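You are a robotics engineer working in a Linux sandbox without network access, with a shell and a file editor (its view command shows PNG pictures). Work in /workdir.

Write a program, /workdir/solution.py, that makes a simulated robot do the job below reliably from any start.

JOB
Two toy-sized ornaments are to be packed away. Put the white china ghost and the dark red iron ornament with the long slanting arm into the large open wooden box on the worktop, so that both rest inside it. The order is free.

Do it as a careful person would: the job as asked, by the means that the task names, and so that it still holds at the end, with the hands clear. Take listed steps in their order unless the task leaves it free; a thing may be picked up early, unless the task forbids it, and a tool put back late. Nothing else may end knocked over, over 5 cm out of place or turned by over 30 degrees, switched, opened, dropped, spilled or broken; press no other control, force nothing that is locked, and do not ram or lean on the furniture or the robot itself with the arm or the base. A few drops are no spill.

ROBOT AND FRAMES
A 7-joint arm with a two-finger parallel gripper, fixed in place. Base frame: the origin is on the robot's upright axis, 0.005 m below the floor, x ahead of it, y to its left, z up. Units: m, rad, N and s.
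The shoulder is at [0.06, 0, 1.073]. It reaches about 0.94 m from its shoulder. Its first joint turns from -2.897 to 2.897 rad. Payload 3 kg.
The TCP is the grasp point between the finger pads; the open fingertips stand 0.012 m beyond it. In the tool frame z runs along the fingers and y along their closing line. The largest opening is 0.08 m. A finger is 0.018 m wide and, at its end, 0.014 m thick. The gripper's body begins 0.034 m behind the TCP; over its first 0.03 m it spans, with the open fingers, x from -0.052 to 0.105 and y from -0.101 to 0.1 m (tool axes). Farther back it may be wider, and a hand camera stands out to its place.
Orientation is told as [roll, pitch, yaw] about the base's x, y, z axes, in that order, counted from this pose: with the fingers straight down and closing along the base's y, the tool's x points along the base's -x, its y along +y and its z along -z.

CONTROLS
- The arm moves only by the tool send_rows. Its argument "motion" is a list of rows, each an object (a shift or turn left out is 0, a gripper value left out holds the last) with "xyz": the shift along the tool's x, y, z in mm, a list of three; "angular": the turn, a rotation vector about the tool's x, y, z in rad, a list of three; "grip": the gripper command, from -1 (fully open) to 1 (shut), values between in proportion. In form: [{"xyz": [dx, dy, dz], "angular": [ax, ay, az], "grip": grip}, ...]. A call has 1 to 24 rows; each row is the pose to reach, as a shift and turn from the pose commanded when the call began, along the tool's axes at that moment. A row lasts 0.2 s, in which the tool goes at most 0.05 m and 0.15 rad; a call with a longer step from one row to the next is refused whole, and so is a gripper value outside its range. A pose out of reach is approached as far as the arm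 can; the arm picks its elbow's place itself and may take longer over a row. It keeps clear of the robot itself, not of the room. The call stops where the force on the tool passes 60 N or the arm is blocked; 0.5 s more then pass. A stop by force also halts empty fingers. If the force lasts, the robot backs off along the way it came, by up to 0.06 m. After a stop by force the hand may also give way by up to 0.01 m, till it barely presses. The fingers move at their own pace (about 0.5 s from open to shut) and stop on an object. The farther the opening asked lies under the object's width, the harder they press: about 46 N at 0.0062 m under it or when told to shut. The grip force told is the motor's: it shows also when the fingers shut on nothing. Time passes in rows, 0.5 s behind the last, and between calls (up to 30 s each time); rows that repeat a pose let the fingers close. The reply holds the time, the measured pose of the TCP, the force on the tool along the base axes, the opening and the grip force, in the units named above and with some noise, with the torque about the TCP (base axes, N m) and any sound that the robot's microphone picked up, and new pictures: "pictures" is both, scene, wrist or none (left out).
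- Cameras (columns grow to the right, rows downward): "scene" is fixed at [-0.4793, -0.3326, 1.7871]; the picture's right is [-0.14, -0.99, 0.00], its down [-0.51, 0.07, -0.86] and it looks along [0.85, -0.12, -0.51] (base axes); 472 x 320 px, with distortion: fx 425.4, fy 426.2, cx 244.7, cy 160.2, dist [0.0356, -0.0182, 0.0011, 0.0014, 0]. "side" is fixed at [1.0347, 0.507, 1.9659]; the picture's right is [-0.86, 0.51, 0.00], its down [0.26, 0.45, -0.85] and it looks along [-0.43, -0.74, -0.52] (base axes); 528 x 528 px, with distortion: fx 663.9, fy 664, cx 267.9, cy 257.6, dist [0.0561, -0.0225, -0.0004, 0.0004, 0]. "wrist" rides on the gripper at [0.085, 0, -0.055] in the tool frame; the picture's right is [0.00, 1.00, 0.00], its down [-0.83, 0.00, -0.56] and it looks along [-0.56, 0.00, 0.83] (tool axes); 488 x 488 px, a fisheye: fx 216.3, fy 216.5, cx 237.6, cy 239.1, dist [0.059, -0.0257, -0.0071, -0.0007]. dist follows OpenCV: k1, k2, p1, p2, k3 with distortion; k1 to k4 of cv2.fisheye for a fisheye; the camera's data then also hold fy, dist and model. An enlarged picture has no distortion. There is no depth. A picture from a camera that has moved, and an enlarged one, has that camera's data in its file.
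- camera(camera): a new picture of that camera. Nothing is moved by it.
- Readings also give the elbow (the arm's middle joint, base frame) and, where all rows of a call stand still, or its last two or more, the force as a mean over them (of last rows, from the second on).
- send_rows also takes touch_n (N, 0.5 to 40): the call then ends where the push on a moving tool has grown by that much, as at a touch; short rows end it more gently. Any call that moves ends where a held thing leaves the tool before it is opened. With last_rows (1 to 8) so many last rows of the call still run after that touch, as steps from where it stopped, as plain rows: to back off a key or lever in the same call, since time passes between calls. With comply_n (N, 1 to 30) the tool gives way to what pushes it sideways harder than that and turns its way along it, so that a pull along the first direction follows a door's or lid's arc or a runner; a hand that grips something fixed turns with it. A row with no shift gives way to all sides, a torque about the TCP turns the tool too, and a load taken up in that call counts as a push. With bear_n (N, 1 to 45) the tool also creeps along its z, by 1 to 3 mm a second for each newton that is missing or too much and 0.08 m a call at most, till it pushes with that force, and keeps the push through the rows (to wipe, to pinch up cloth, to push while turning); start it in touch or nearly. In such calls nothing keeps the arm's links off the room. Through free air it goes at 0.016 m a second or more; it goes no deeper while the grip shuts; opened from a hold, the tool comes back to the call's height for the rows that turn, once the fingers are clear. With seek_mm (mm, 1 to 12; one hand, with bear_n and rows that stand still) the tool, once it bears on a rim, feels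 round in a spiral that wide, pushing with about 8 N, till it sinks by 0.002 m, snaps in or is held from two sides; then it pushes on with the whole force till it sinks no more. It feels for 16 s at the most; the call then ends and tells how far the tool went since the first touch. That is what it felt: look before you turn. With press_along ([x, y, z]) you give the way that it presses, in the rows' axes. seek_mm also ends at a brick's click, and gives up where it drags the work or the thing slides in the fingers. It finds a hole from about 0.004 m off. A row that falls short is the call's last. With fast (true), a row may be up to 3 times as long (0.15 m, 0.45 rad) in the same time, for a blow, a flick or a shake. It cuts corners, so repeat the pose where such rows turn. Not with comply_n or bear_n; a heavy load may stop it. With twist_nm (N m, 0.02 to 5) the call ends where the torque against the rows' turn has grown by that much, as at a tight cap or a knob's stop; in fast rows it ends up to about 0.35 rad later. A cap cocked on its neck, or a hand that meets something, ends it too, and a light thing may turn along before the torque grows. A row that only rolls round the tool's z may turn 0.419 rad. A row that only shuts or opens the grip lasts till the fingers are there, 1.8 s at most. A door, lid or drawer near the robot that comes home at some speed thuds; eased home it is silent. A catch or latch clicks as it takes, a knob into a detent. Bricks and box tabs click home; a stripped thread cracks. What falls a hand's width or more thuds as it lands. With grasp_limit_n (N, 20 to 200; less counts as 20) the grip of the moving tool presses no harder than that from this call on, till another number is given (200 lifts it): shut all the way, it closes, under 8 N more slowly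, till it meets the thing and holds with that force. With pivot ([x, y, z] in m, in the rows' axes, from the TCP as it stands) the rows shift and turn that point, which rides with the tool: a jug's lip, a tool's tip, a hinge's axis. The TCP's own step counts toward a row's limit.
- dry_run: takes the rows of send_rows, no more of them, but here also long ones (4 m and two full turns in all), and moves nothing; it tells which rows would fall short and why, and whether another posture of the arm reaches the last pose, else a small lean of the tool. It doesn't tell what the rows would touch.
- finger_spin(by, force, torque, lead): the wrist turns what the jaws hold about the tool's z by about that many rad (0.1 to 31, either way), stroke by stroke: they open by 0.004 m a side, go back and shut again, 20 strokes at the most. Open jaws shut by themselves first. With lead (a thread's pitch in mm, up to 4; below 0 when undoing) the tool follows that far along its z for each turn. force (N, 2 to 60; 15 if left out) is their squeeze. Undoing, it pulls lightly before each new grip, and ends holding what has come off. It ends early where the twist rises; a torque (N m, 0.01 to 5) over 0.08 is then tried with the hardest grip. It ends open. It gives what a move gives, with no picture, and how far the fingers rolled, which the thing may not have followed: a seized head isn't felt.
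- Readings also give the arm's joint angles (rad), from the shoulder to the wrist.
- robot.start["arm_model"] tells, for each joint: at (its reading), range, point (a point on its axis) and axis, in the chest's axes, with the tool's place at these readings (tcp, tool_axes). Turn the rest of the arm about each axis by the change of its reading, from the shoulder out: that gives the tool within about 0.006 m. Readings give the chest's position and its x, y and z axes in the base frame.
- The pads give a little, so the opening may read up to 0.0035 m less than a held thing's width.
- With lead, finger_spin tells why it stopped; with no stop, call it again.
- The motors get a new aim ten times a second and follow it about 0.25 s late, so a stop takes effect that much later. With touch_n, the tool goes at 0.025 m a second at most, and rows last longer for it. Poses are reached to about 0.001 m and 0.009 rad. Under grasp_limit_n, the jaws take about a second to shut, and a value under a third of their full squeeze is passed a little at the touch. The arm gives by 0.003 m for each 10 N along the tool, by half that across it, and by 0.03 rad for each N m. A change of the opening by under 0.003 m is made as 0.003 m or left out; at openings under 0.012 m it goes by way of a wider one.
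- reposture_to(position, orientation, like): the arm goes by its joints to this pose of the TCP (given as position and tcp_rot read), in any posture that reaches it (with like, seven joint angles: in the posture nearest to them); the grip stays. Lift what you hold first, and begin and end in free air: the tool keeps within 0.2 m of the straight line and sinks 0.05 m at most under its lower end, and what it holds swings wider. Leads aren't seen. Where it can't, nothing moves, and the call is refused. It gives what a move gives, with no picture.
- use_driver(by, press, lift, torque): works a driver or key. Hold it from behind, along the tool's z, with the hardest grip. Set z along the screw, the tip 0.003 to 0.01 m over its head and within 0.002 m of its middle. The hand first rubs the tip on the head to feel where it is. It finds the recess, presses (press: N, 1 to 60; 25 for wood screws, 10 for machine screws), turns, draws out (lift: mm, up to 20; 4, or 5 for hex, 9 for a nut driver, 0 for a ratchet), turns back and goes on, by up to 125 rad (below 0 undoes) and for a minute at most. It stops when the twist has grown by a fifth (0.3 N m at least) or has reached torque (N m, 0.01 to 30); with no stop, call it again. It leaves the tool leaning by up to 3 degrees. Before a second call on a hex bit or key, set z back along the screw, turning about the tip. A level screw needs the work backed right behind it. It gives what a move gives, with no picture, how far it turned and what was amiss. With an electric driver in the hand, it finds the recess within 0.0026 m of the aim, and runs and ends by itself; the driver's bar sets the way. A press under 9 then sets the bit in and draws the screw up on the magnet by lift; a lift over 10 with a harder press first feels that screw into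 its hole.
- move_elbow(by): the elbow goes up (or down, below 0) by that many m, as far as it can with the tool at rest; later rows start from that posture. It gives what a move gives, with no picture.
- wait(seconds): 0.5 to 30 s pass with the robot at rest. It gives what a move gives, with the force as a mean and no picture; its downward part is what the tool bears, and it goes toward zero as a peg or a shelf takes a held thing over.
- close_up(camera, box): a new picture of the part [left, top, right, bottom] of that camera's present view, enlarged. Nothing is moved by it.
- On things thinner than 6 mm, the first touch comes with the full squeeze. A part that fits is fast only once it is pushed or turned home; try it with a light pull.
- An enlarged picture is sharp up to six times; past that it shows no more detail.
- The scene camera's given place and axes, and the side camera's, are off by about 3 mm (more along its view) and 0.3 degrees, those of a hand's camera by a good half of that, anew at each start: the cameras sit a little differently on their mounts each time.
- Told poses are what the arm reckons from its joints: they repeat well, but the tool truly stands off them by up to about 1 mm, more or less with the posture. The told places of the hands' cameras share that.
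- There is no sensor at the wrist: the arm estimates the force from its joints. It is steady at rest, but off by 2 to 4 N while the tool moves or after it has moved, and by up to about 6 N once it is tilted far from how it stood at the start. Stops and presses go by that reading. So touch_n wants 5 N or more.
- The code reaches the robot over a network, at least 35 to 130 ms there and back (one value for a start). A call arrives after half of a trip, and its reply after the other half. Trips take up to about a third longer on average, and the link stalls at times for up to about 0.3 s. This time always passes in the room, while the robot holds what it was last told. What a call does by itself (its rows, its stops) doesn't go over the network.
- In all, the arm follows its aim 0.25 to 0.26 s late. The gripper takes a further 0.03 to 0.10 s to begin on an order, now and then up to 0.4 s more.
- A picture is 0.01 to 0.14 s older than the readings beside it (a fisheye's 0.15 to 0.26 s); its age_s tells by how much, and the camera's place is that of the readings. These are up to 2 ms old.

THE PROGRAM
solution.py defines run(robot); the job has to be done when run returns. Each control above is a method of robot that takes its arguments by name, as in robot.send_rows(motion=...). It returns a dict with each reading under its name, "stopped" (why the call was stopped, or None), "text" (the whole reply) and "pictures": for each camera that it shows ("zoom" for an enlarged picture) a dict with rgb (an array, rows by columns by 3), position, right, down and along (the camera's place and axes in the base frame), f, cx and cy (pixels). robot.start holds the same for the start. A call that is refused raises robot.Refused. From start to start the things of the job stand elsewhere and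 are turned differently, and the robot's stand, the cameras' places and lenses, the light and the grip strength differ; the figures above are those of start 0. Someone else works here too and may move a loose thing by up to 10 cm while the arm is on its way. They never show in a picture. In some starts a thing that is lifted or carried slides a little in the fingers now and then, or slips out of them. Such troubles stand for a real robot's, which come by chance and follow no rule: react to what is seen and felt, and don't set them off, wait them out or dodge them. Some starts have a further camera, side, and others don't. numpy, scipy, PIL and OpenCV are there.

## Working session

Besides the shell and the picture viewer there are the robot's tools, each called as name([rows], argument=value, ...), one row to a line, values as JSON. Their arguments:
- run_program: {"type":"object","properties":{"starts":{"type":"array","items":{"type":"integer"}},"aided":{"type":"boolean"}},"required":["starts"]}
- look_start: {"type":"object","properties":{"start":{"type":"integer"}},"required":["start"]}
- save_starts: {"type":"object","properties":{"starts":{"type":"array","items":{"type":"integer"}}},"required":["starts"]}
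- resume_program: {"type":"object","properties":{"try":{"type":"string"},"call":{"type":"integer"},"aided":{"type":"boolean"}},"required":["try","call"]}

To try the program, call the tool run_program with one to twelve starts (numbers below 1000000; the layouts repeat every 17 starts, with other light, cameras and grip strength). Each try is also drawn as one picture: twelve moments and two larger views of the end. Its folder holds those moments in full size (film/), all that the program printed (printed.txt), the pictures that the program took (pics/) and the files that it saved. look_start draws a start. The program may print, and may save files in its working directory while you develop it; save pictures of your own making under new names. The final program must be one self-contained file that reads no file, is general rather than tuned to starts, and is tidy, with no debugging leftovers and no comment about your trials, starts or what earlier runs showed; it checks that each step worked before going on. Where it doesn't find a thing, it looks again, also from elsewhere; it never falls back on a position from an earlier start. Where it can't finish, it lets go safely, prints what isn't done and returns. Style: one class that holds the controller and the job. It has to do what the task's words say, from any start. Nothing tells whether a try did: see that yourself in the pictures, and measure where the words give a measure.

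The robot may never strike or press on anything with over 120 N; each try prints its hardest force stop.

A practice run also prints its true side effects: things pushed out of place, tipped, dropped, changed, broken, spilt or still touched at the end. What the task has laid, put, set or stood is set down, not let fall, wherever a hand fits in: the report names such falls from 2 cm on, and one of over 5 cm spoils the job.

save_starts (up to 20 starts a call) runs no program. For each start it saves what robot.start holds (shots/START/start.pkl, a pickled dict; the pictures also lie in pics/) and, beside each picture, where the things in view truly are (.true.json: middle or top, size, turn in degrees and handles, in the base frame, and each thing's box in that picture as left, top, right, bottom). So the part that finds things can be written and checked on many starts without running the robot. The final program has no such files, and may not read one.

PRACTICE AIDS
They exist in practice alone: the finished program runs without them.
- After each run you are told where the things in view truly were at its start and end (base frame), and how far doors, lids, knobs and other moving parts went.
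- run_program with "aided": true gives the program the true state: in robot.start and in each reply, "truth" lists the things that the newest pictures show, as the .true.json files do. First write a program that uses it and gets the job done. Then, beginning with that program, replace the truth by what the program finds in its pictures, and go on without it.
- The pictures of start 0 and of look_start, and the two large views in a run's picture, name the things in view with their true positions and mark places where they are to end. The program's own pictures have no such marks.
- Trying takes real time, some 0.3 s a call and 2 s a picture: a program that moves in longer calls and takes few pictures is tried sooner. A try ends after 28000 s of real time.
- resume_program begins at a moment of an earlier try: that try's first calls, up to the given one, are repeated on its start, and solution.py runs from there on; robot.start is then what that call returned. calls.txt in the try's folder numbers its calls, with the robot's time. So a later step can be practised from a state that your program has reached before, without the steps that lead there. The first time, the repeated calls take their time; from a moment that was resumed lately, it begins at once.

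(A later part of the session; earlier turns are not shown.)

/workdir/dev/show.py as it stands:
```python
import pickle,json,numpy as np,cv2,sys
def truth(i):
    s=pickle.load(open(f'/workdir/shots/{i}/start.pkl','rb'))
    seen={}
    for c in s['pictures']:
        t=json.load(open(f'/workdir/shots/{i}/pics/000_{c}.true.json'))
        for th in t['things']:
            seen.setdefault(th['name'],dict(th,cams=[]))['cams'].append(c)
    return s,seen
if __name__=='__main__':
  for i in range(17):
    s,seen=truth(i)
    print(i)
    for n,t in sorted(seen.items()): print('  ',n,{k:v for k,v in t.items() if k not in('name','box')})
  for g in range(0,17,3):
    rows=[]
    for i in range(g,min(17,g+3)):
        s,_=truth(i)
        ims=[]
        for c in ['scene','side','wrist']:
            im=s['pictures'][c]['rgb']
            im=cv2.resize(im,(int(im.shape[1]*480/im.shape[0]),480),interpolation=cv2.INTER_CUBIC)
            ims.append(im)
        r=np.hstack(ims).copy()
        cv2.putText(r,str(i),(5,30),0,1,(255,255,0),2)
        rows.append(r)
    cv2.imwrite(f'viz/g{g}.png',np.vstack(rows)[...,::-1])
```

View /workdir/viz/g0.png

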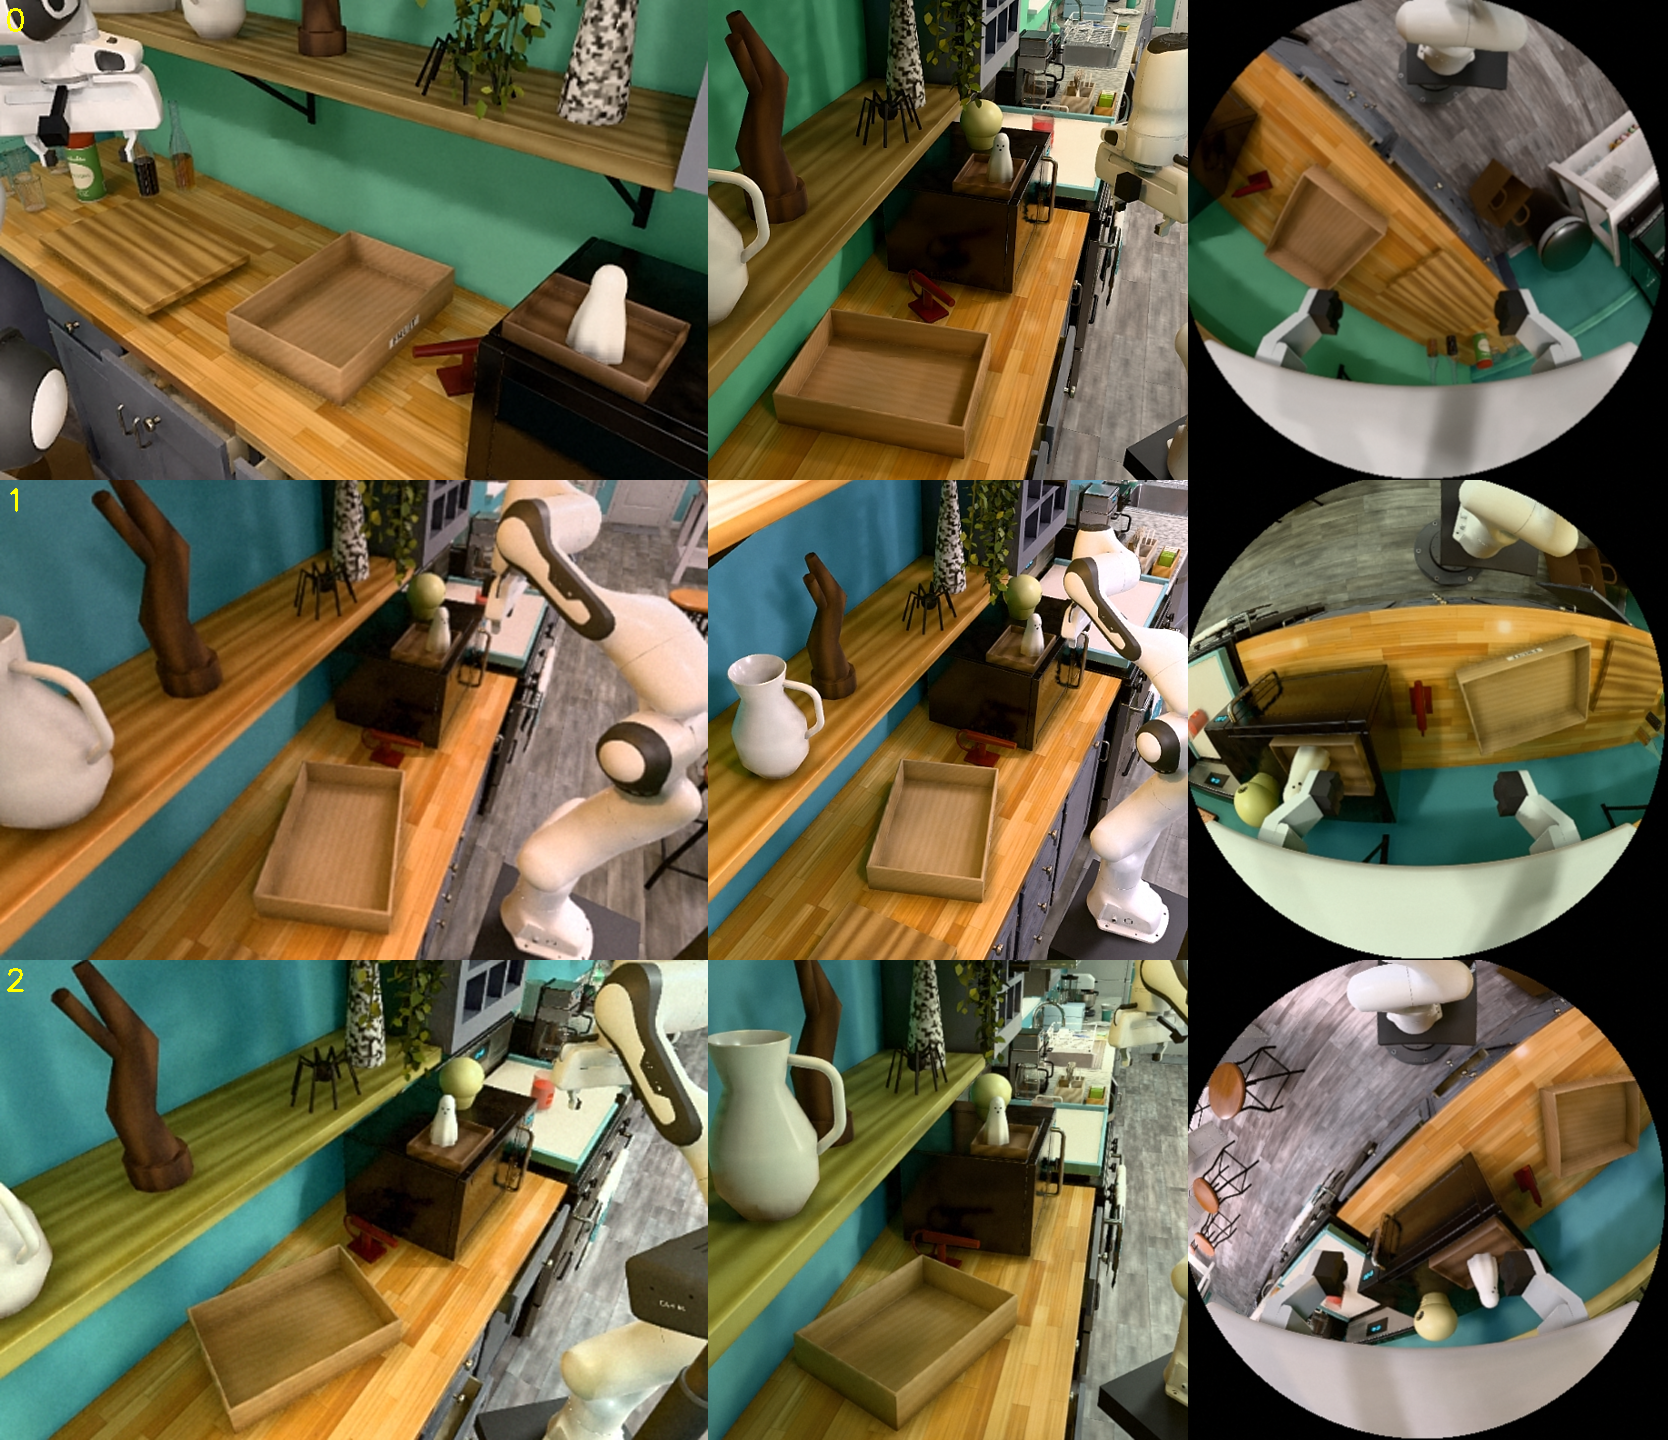

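View /workdir/viz/g3.png

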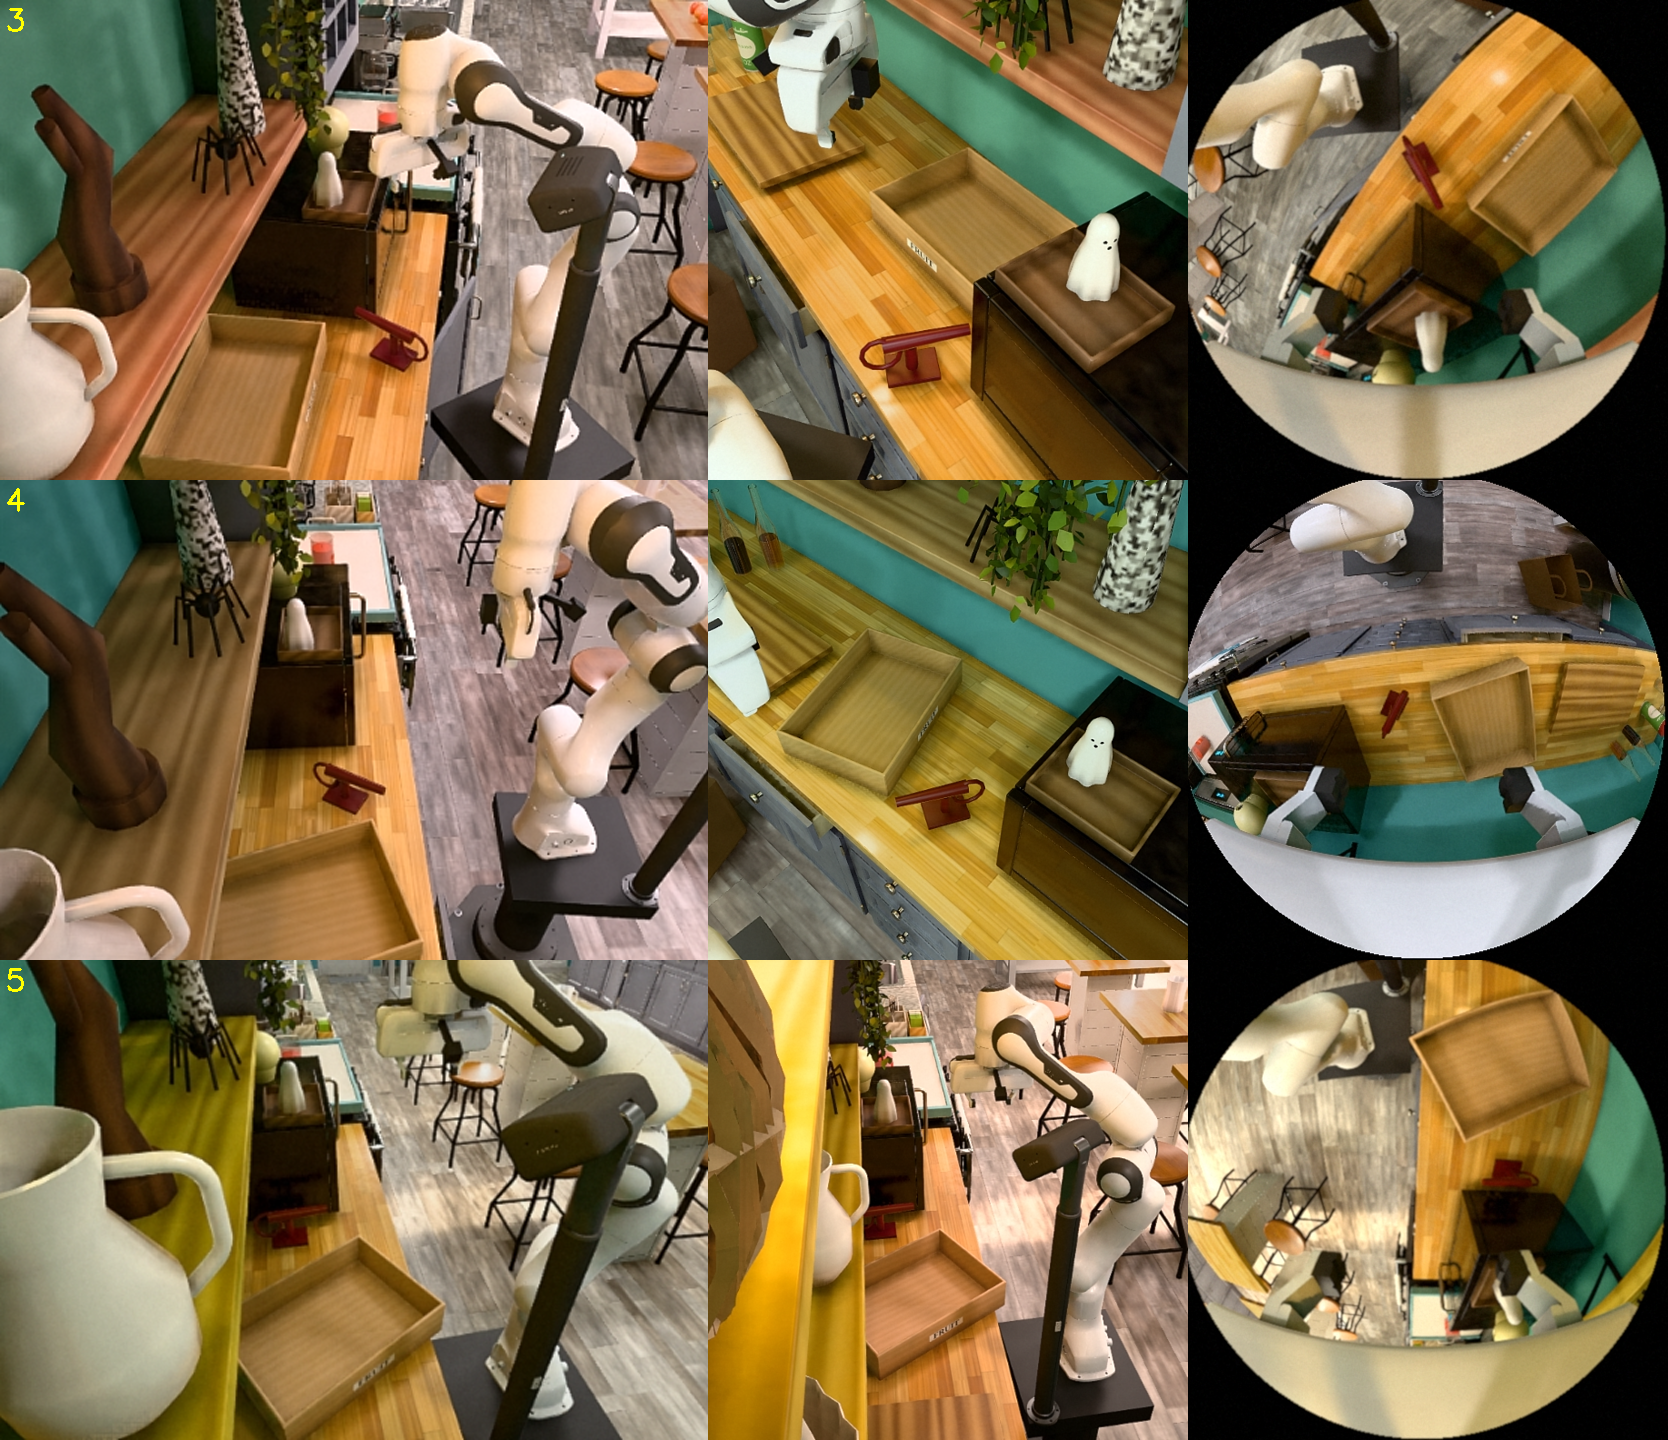

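View /workdir/viz/g6.png

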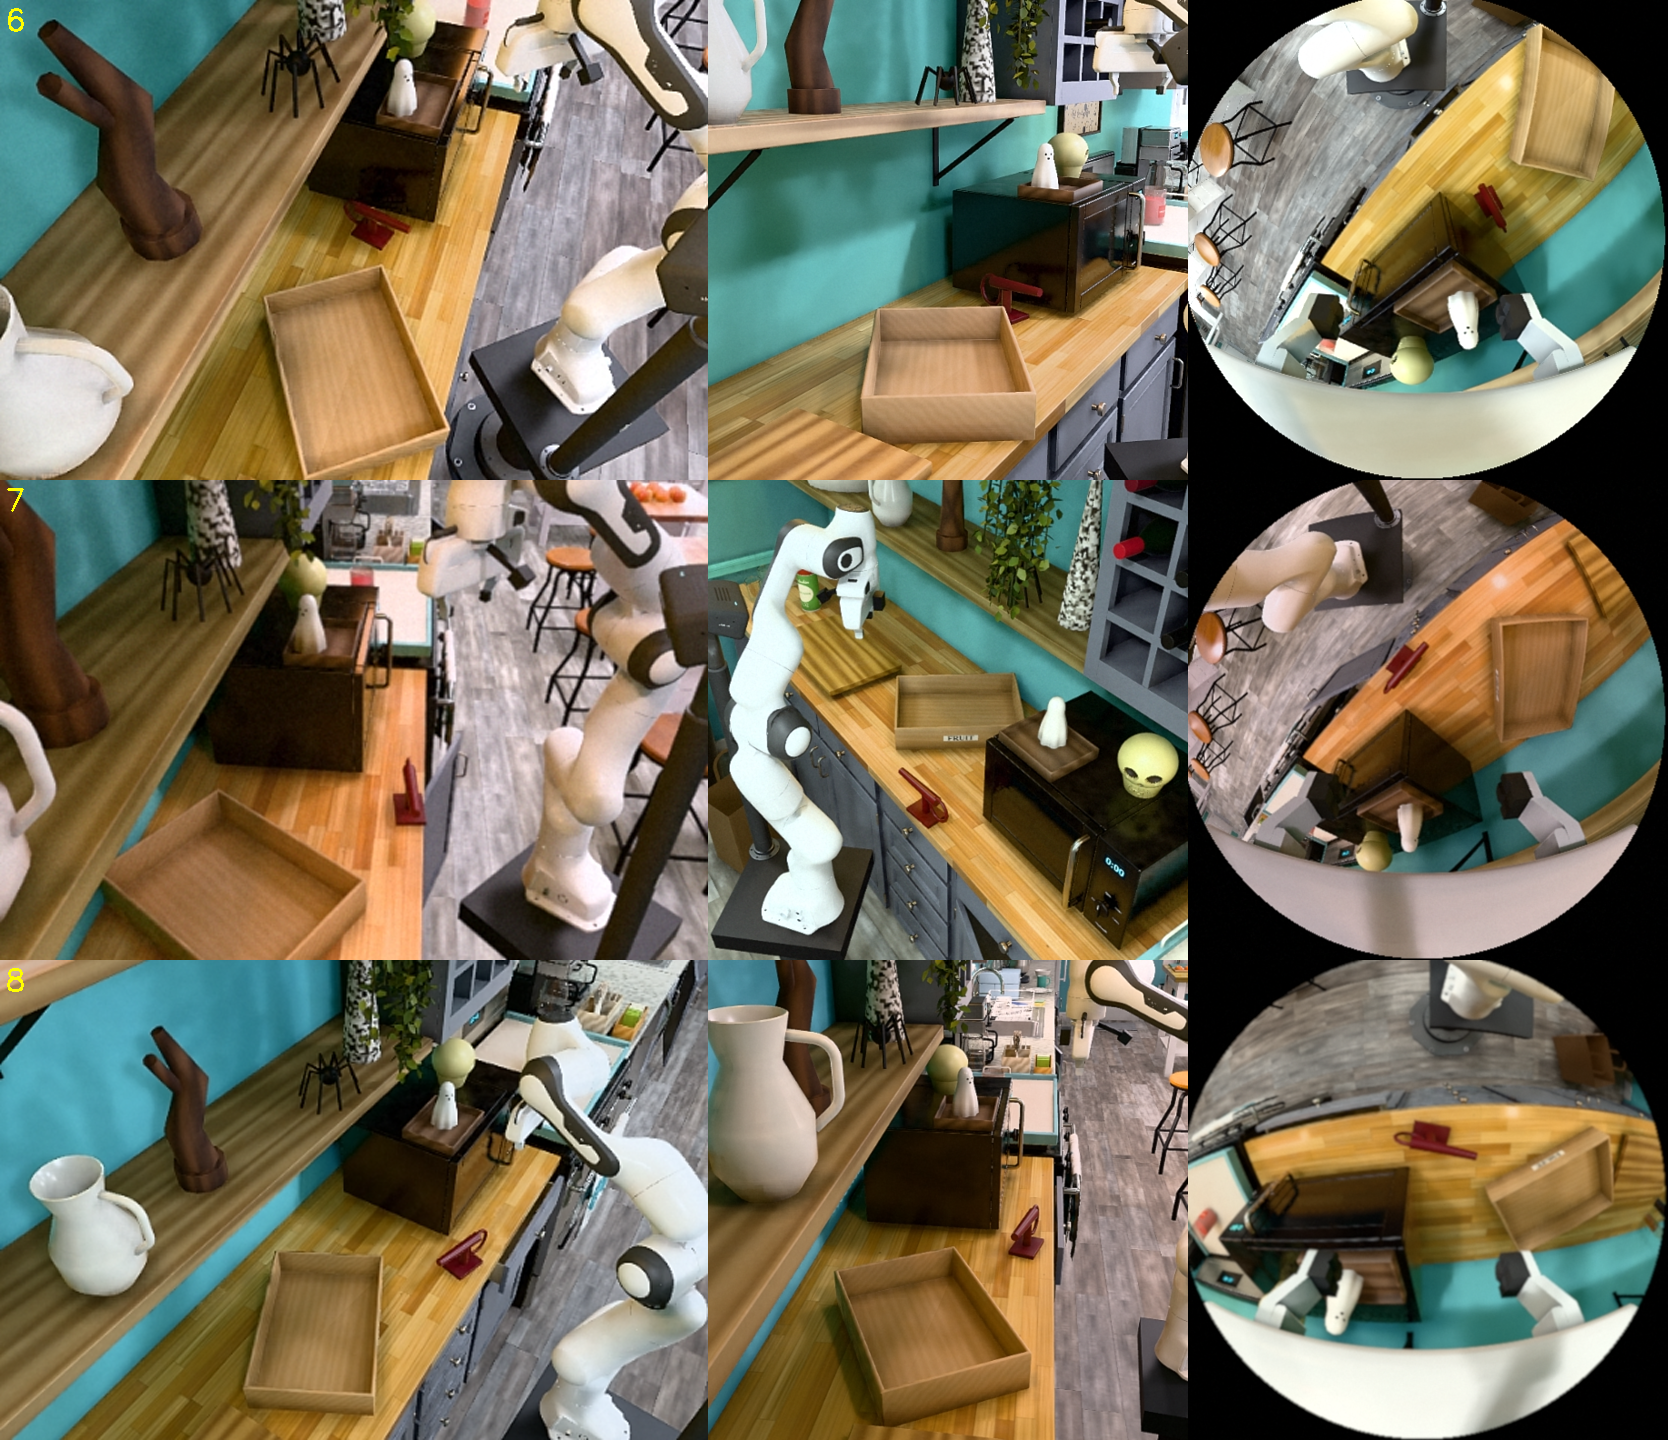

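View /workdir/viz/g9.png

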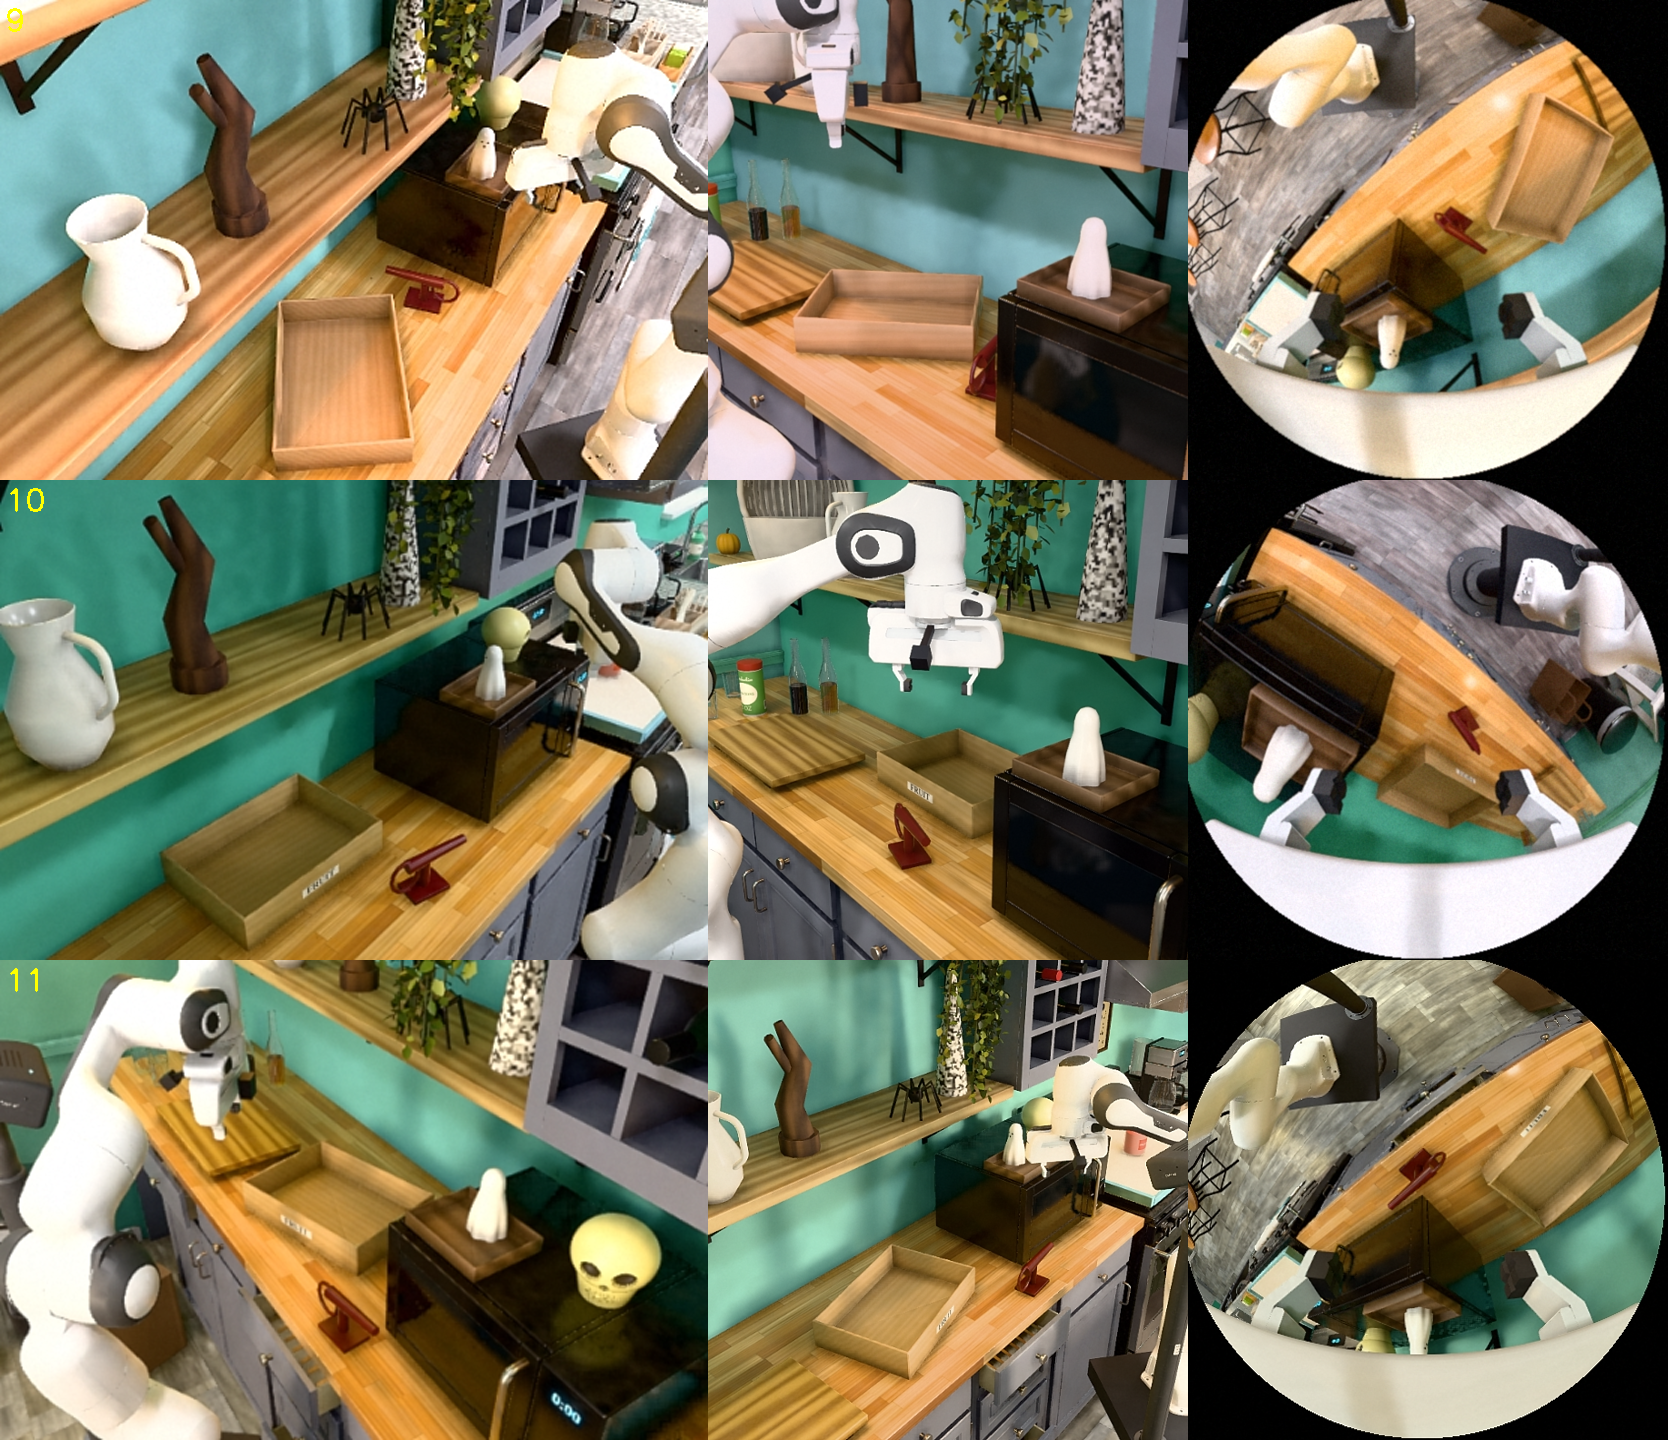

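View /workdir/viz/g12.png

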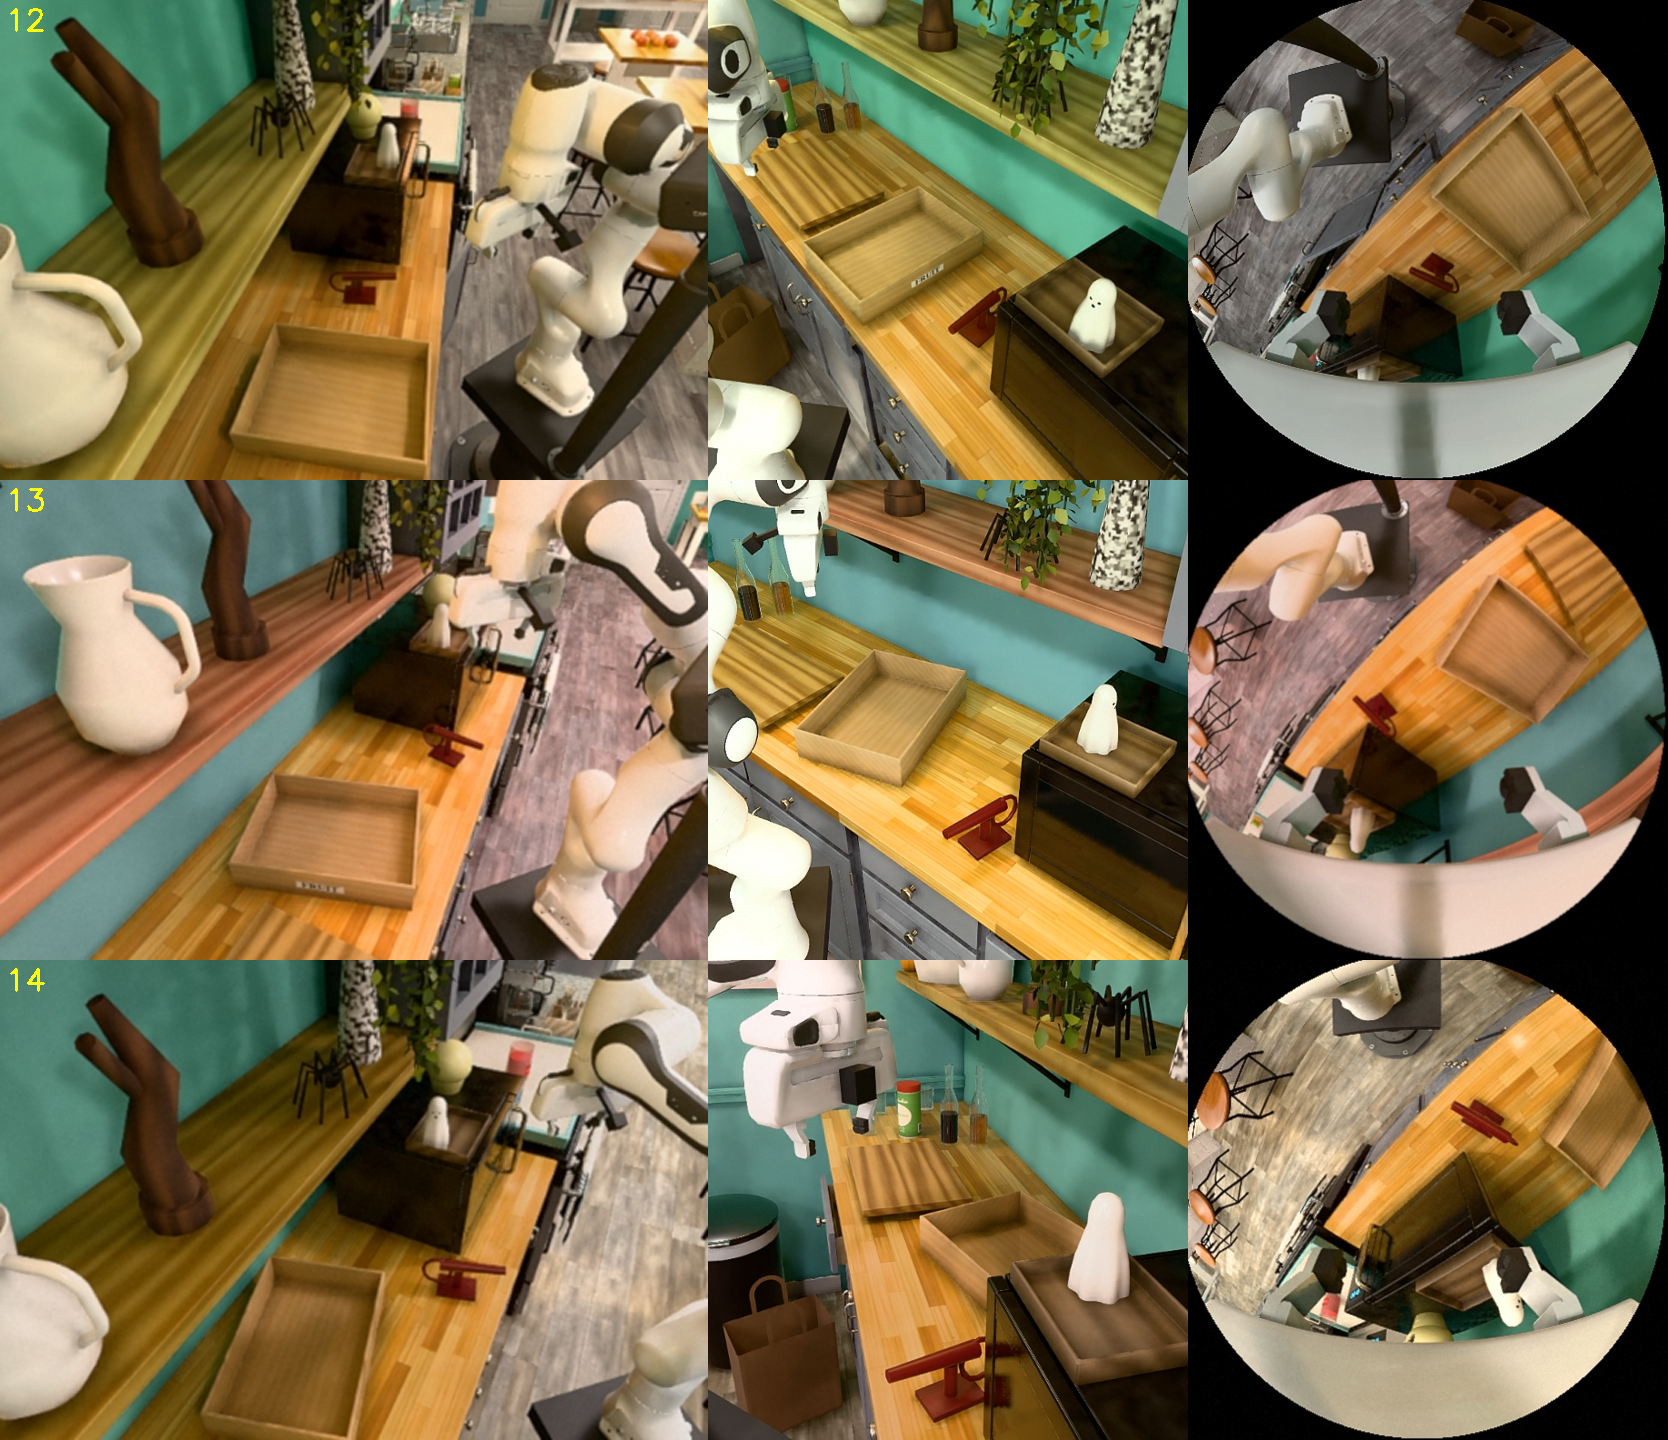

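View /workdir/viz/g15.png

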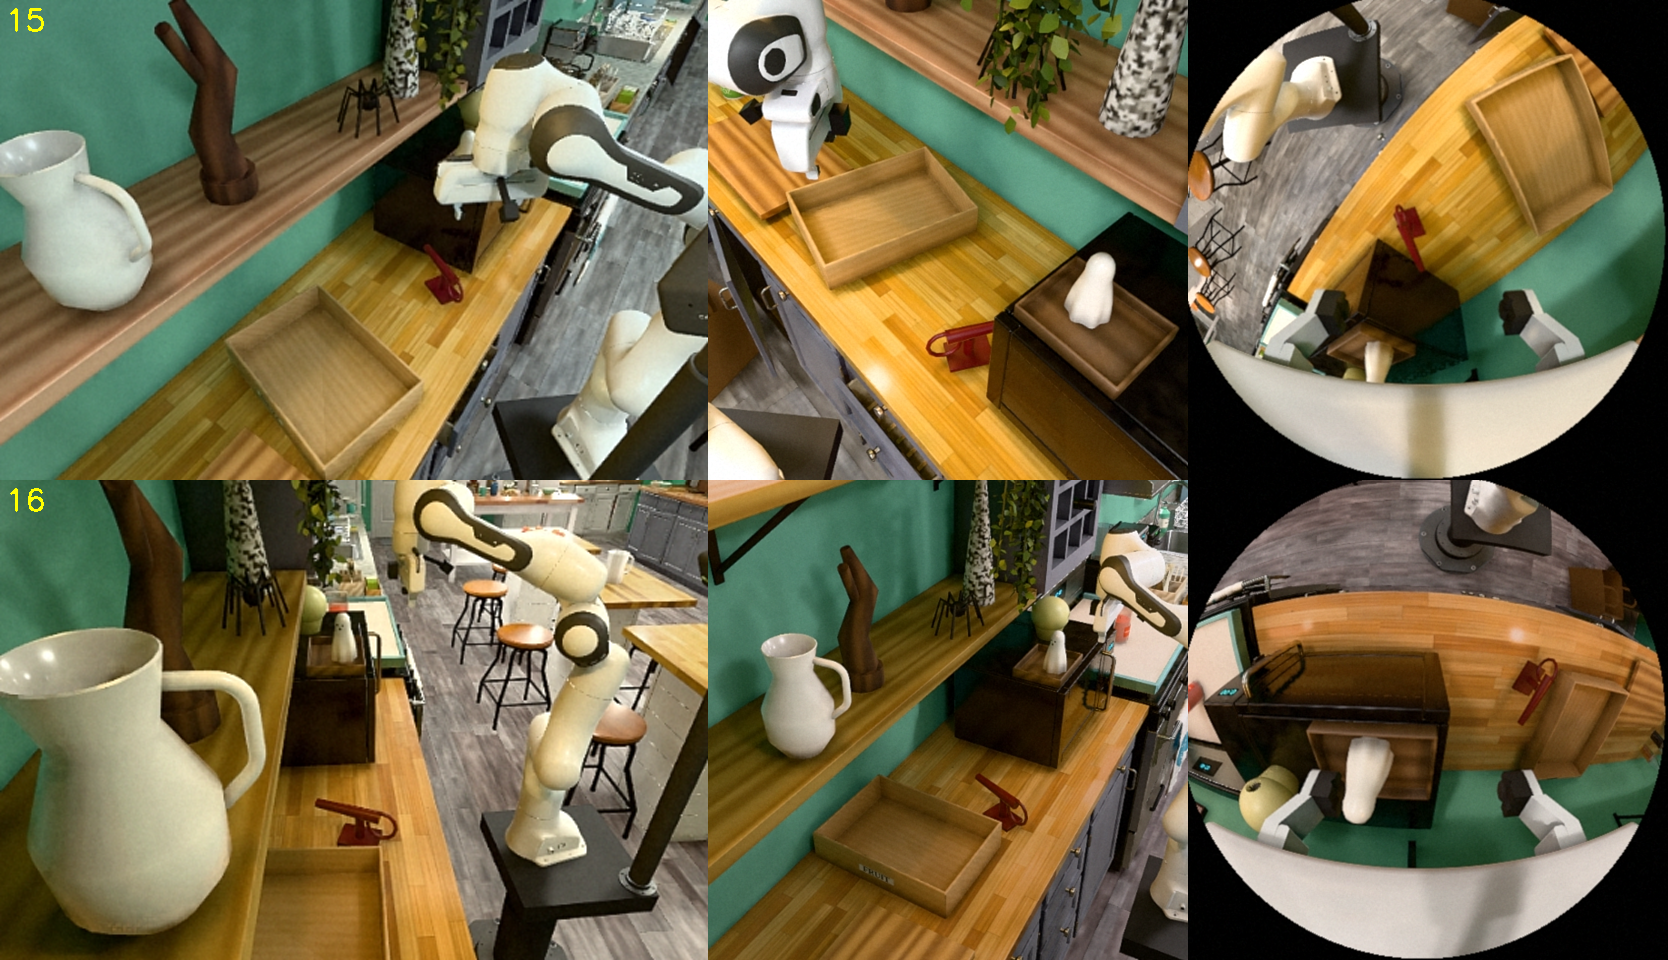

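```bash
cd /workdir; cat > dev/room0.py <<'E'
from show import *
R=lambda a:np.array([[np.cos(a),-np.sin(a)],[np.sin(a),np.cos(a)]])
ref={'little wooden tray':((0.105,-0.12),-90),'iron spider ornament':((0.254,0.2106),0)}
for i in range(17):
    s,t=truth(i)
    for n,(p,y) in ref.items():
        if n in t:
            yaw=np.radians(t[n]['yaw']-y); o=np.array(t[n]['centre'][:2])-R(yaw)@p
            f=lambda q:np.round(R(-yaw)@(np.array(q[:2])-o),3)
            print(i,'yaw',round(np.degrees(yaw)),'shoulder',f([0.06,0]),'tcp',f(s['position']),' '.join(f"{k.split()[0]} {f(v['centre'])} {round((v['yaw']-np.degrees(yaw)+180)%360-180)}" for k,v in sorted(t.items()) if k.split()[0] in('antique','china','fruit')))
            break
E
cd dev; python3 room0.py
cat > /workdir/solution.py <<'E'
import numpy as np, pickle
def run(robot):
    out={}
    s=robot.start
    for cam in ('scene','side'):
        if cam not in s['pictures']: continue
        h,w=s['pictures'][cam]['rgb'].shape[:2]
    r=robot.camera(camera='side')
    print(r.keys(), r['text'])
    print(r['truth'])
    tr=r['truth']
    tr=tr['things'] if isinstance(tr,dict) and 'things' in tr else tr
    print(s['truth'])
    import json
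    for cam in ('scene','side','wrist'):
        r=robot.camera(camera=cam)
        tr=r['truth']
        try:
            for th in tr:
                if th['name'].split()[0] in('china','antique'):
                    b=th['box']; b=b[cam] if isinstance(b,dict) else b
                    cx,cy=(b[0]+b[2])/2,(b[1]+b[3])/2; d=max(40,0.7*max(b[2]-b[0],b[3]-b[1]))
                    z=robot.close_up(camera=cam,box=[int(cx-d),int(cy-d),int(cx+d),int(cy+d)])
                    print(cam,th['name'],{k:(v if k!='rgb' else v.shape) for k,v in z['pictures']['zoom'].items()},z['time'])
        except Exception as e: print('err',repr(e))
E
```

```text
1 yaw 4 shoulder [-0.375  0.32 ] tcp [-0.126  0.105] antique [0.131 0.089] -90 china [ 0.075 -0.134] -70 fruit [0.12 0.44] -73
3 yaw 51 shoulder [-0.397  0.046] tcp [-0.105  0.158] antique [-0.055  0.097] 67 china [ 0.14  -0.109] 42 fruit [0.244 0.32 ] -87
5 yaw 87 shoulder [-0.413  0.441] tcp [-0.152  0.294] antique [0.142 0.08 ] -89 china [ 0.108 -0.12 ] 90 fruit [0.069 0.426] -148
6 yaw 49 shoulder [-0.416  0.193] tcp [-0.155  0.089] antique [0.147 0.085] -104 china [ 0.144 -0.096] -72 fruit [0.08  0.484] 126
7 yaw 44 shoulder [-0.473  0.136] tcp [-0.189  0.253] antique [-0.121  0.118] -173 china [ 0.136 -0.103] -141 fruit [0.212 0.412] -33
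8 yaw 5 shoulder [-0.488  0.23 ] tcp [-0.183  0.047] antique [-0.079  0.07 ] 164 china [ 0.114 -0.142] -75 fruit [0.123 0.477] -61
9 yaw 40 shoulder [-0.44   0.156] tcp [-0.15   0.223] antique [0.145 0.135] 106 china [ 0.119 -0.104] -101 fruit [0.177 0.481] 128
10 yaw -39 shoulder [-0.463  0.232] tcp [-0.158 -0.035] antique [-0.001  0.265] -17 china [ 0.1   -0.122] -168 fruit [0.311 0.438] -91
13 yaw 44 shoulder [-0.42   0.317] tcp [-0.13   0.397] antique [-0.01   0.077] -101 china [ 0.114 -0.095] 66 fruit [0.154 0.538] -163
14 yaw 47 shoulder [-0.509  0.148] tcp [-0.181  0.022] antique [-0.032  0.096] -75 china [ 0.127 -0.069] -106 fruit [0.224 0.438] 105
15 yaw 48 shoulder [-0.452  0.178] tcp [-0.092  0.313] antique [0.054 0.096] 61 china [ 0.123 -0.096] 111 fruit [0.153 0.553] 167
16 yaw -3 shoulder [-0.445  0.159] tcp [-0.084 -0.049] antique [0.065 0.281] 71 china [ 0.083 -0.125] -141 fruit [0.227 0.532] 178
```

run_program(starts=[3], aided=true)

```text
start 3: the program ran to its end; ended at 0 s after 4 calls; force stops 0; side effects: none; picture: runs/002_start3/film.png
truly, at the start (base frame, m): china ghost ornament middle [0.518, 0.319, 1.286], turned 93.0 degrees; fruit crate middle [0.251, 0.67, 0.96], turned -36.0 degrees; antique stirrer ornament middle [0.236, 0.297, 0.969], turned 118.0 degrees; iron spider ornament middle [0.34, 0.608, 1.505], turned 51.0 degrees; little wooden tray middle [0.505, 0.285, 1.23], turned -39.0 degrees; birch cone ornament middle [0.522, 0.515, 1.64], turned 51.0 degrees
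truly, at the end (base frame, m): china ghost ornament middle [0.518, 0.319, 1.286], turned 93.0 degrees; fruit crate middle [0.251, 0.67, 0.96], turned -36.0 degrees; antique stirrer ornament middle [0.236, 0.297, 0.969], turned 118.0 degrees; iron spider ornament middle [0.34, 0.608, 1.505], turned 51.0 degrees; little wooden tray middle [0.505, 0.285, 1.23], turned -39.0 degrees; birch cone ornament middle [0.522, 0.515, 1.64], turned 51.0 degrees
dict_keys(['stopped', 'text', 'taken', 'truth', 'pictures']) taken
[{'name': 'china ghost ornament', 'centre': [0.518, 0.319, 1.286], 'size': [0.072, 0.072, 0.13], 'yaw': 93.0, 'tilt': 0, 'foot_top_z': [1.221, 1.351]}, {'name': 'fruit crate', 'centre': [0.251, 0.67, 0.96], 'size': [0.42, 0.3, 0.09], 'yaw': -36.0, 'tilt': 0, 'foot_top_z': [0.915, 1.005]}, {'name': 'antique stirrer ornament', 'centre': [0.236, 0.297, 0.969], 'size': [0.07, 0.207, 0.108], 'yaw': 118.0, 'tilt': 0, 'foot_top_z': [0.915, 1.023]}, {'name': 'iron spider ornament', 'centre': [0.34, 0.608, 1.505], 'size': [0.124, 0.171, 0.093], 'yaw': 51.0, 'tilt': 0, 'foot_top_z': [1.458, 1.552]}, {'name': 'little wooden tray', 'centre': [0.505, 0.285, 1.23], 'size': [0.2, 0.16, 0.03], 'yaw': -39.0, 'tilt': 0, 'foot_top_z': [1.215, 1.245]}, {'name': 'birch cone ornament', 'centre': [0.522, 0.515, 1.64], 'size': [0.1, 0.1, 0.36], 'yaw': 51.0, 'tilt': 0, 'foot_top_z': [1.46, 1.82]}]
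[{'name': 'china ghost ornament', 'centre': [0.518, 0.319, 1.286], 'size': [0.072, 0.072, 0.13], 'yaw': 93.0, 'tilt': 0, 'foot_top_z': [1.221, 1.351]}, {'name': 'fruit crate', 'centre': [0.251, 0.67, 0.96], 'size': [0.42, 0.3, 0.09], 'yaw': -36.0, 'tilt': 0, 'foot_top_z': [0.915, 1.005]}, {'name': 'antique stirrer ornament', 'centre': [0.236, 0.297, 0.969], 'size': [0.07, 0.207, 0.108], 'yaw': 118.0, 'tilt': 0, 'foot_top_z': [0.915, 1.023]}, {'name': 'iron spider ornament', 'centre': [0.34, 0.608, 1.505], 'size': [0.124, 0.171, 0.093], 'yaw': 51.0, 'tilt': 0, 'foot_top_z': [1.458, 1.552]}, {'name': 'little wooden tray', 'centre': [0.505, 0.285, 1.23], 'size': [0.2, 0.16, 0.03], 'yaw': -39.0, 'tilt': 0, 'foot_top_z': [1.215, 1.245]}, {'name': 'birch cone ornament', 'centre': [0.522, 0.515, 1.64], 'size': [0.1, 0.1, 0.36], 'yaw': 51.0, 'tilt': 0, 'foot_top_z': [1.46, 1.82]}]
err KeyError('box')
err KeyError('box')
err KeyError('box')
```

```bash
cd /workdir; cat > /workdir/solution.py <<'E'
import numpy as np, pickle, cv2
def project(c,P):
    P=np.atleast_2d(P)-c['position']
    x,y,z=P@c['right'],P@c['down'],P@c['along']
    if c.get('model')=='fisheye':
        r=np.hypot(x,y); t=np.arctan2(r,z); k=c['dist']
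        d=t*(1+k[0]*t**2+k[1]*t**4+k[2]*t**6+k[3]*t**8)/np.maximum(r,1e-9)
        x,y=x*d,y*d
    else:
        x,y=x/z,y/z
    return np.stack([c['f']*x+c['cx'],c.get('fy',c['f'])*y+c['cy']],-1)
def run(robot):
    out=[]
    s=robot.start
    for cam in ('scene','side','wrist'):
        if cam not in s['pictures']: continue
        c=s['pictures'][cam]
        h,w=c['rgb'].shape[:2]
        for th in s['truth']:
            if th['name'].split()[0] in('china','antique'):
                u,v=project(c,th['centre'])[0]
                d=max(40,c['f']*0.12/np.linalg.norm(th['centre']-c['position']))
                try:
                    z=robot.close_up(camera=cam,box=[max(0,int(u-d)),max(0,int(v-d)),min(w,int(u+d)),min(h,int(v+d))])
                    p=z['pictures']['zoom']
                    print(cam,th['name'],int(u),int(v),int(d),{k:(v if k!='rgb' else v.shape) for k,v in p.items()},z['text'])
                    out.append((cam,th['name'],p))
                except Exception as e: print('err',repr(e))
    pickle.dump((s,out),open('zoom.pkl','wb'))
E
ls -R runs | head -30
```

```text
runs:
002_start3

runs/002_start3:
calls.txt
film
film.png
pics
printed.txt
solution.py

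runs/002_start3/film:
00_0s.png
01_0s.png
02_0s.png
03_0s.png
04_0s.png
05_0s.png
06_0s.png
07_0s.png
08_0s.png
09_0s.png
10_0s.png
11_0s.png

runs/002_start3/pics:
000_scene.json
000_scene.png
000_side.json
000_side.png
```

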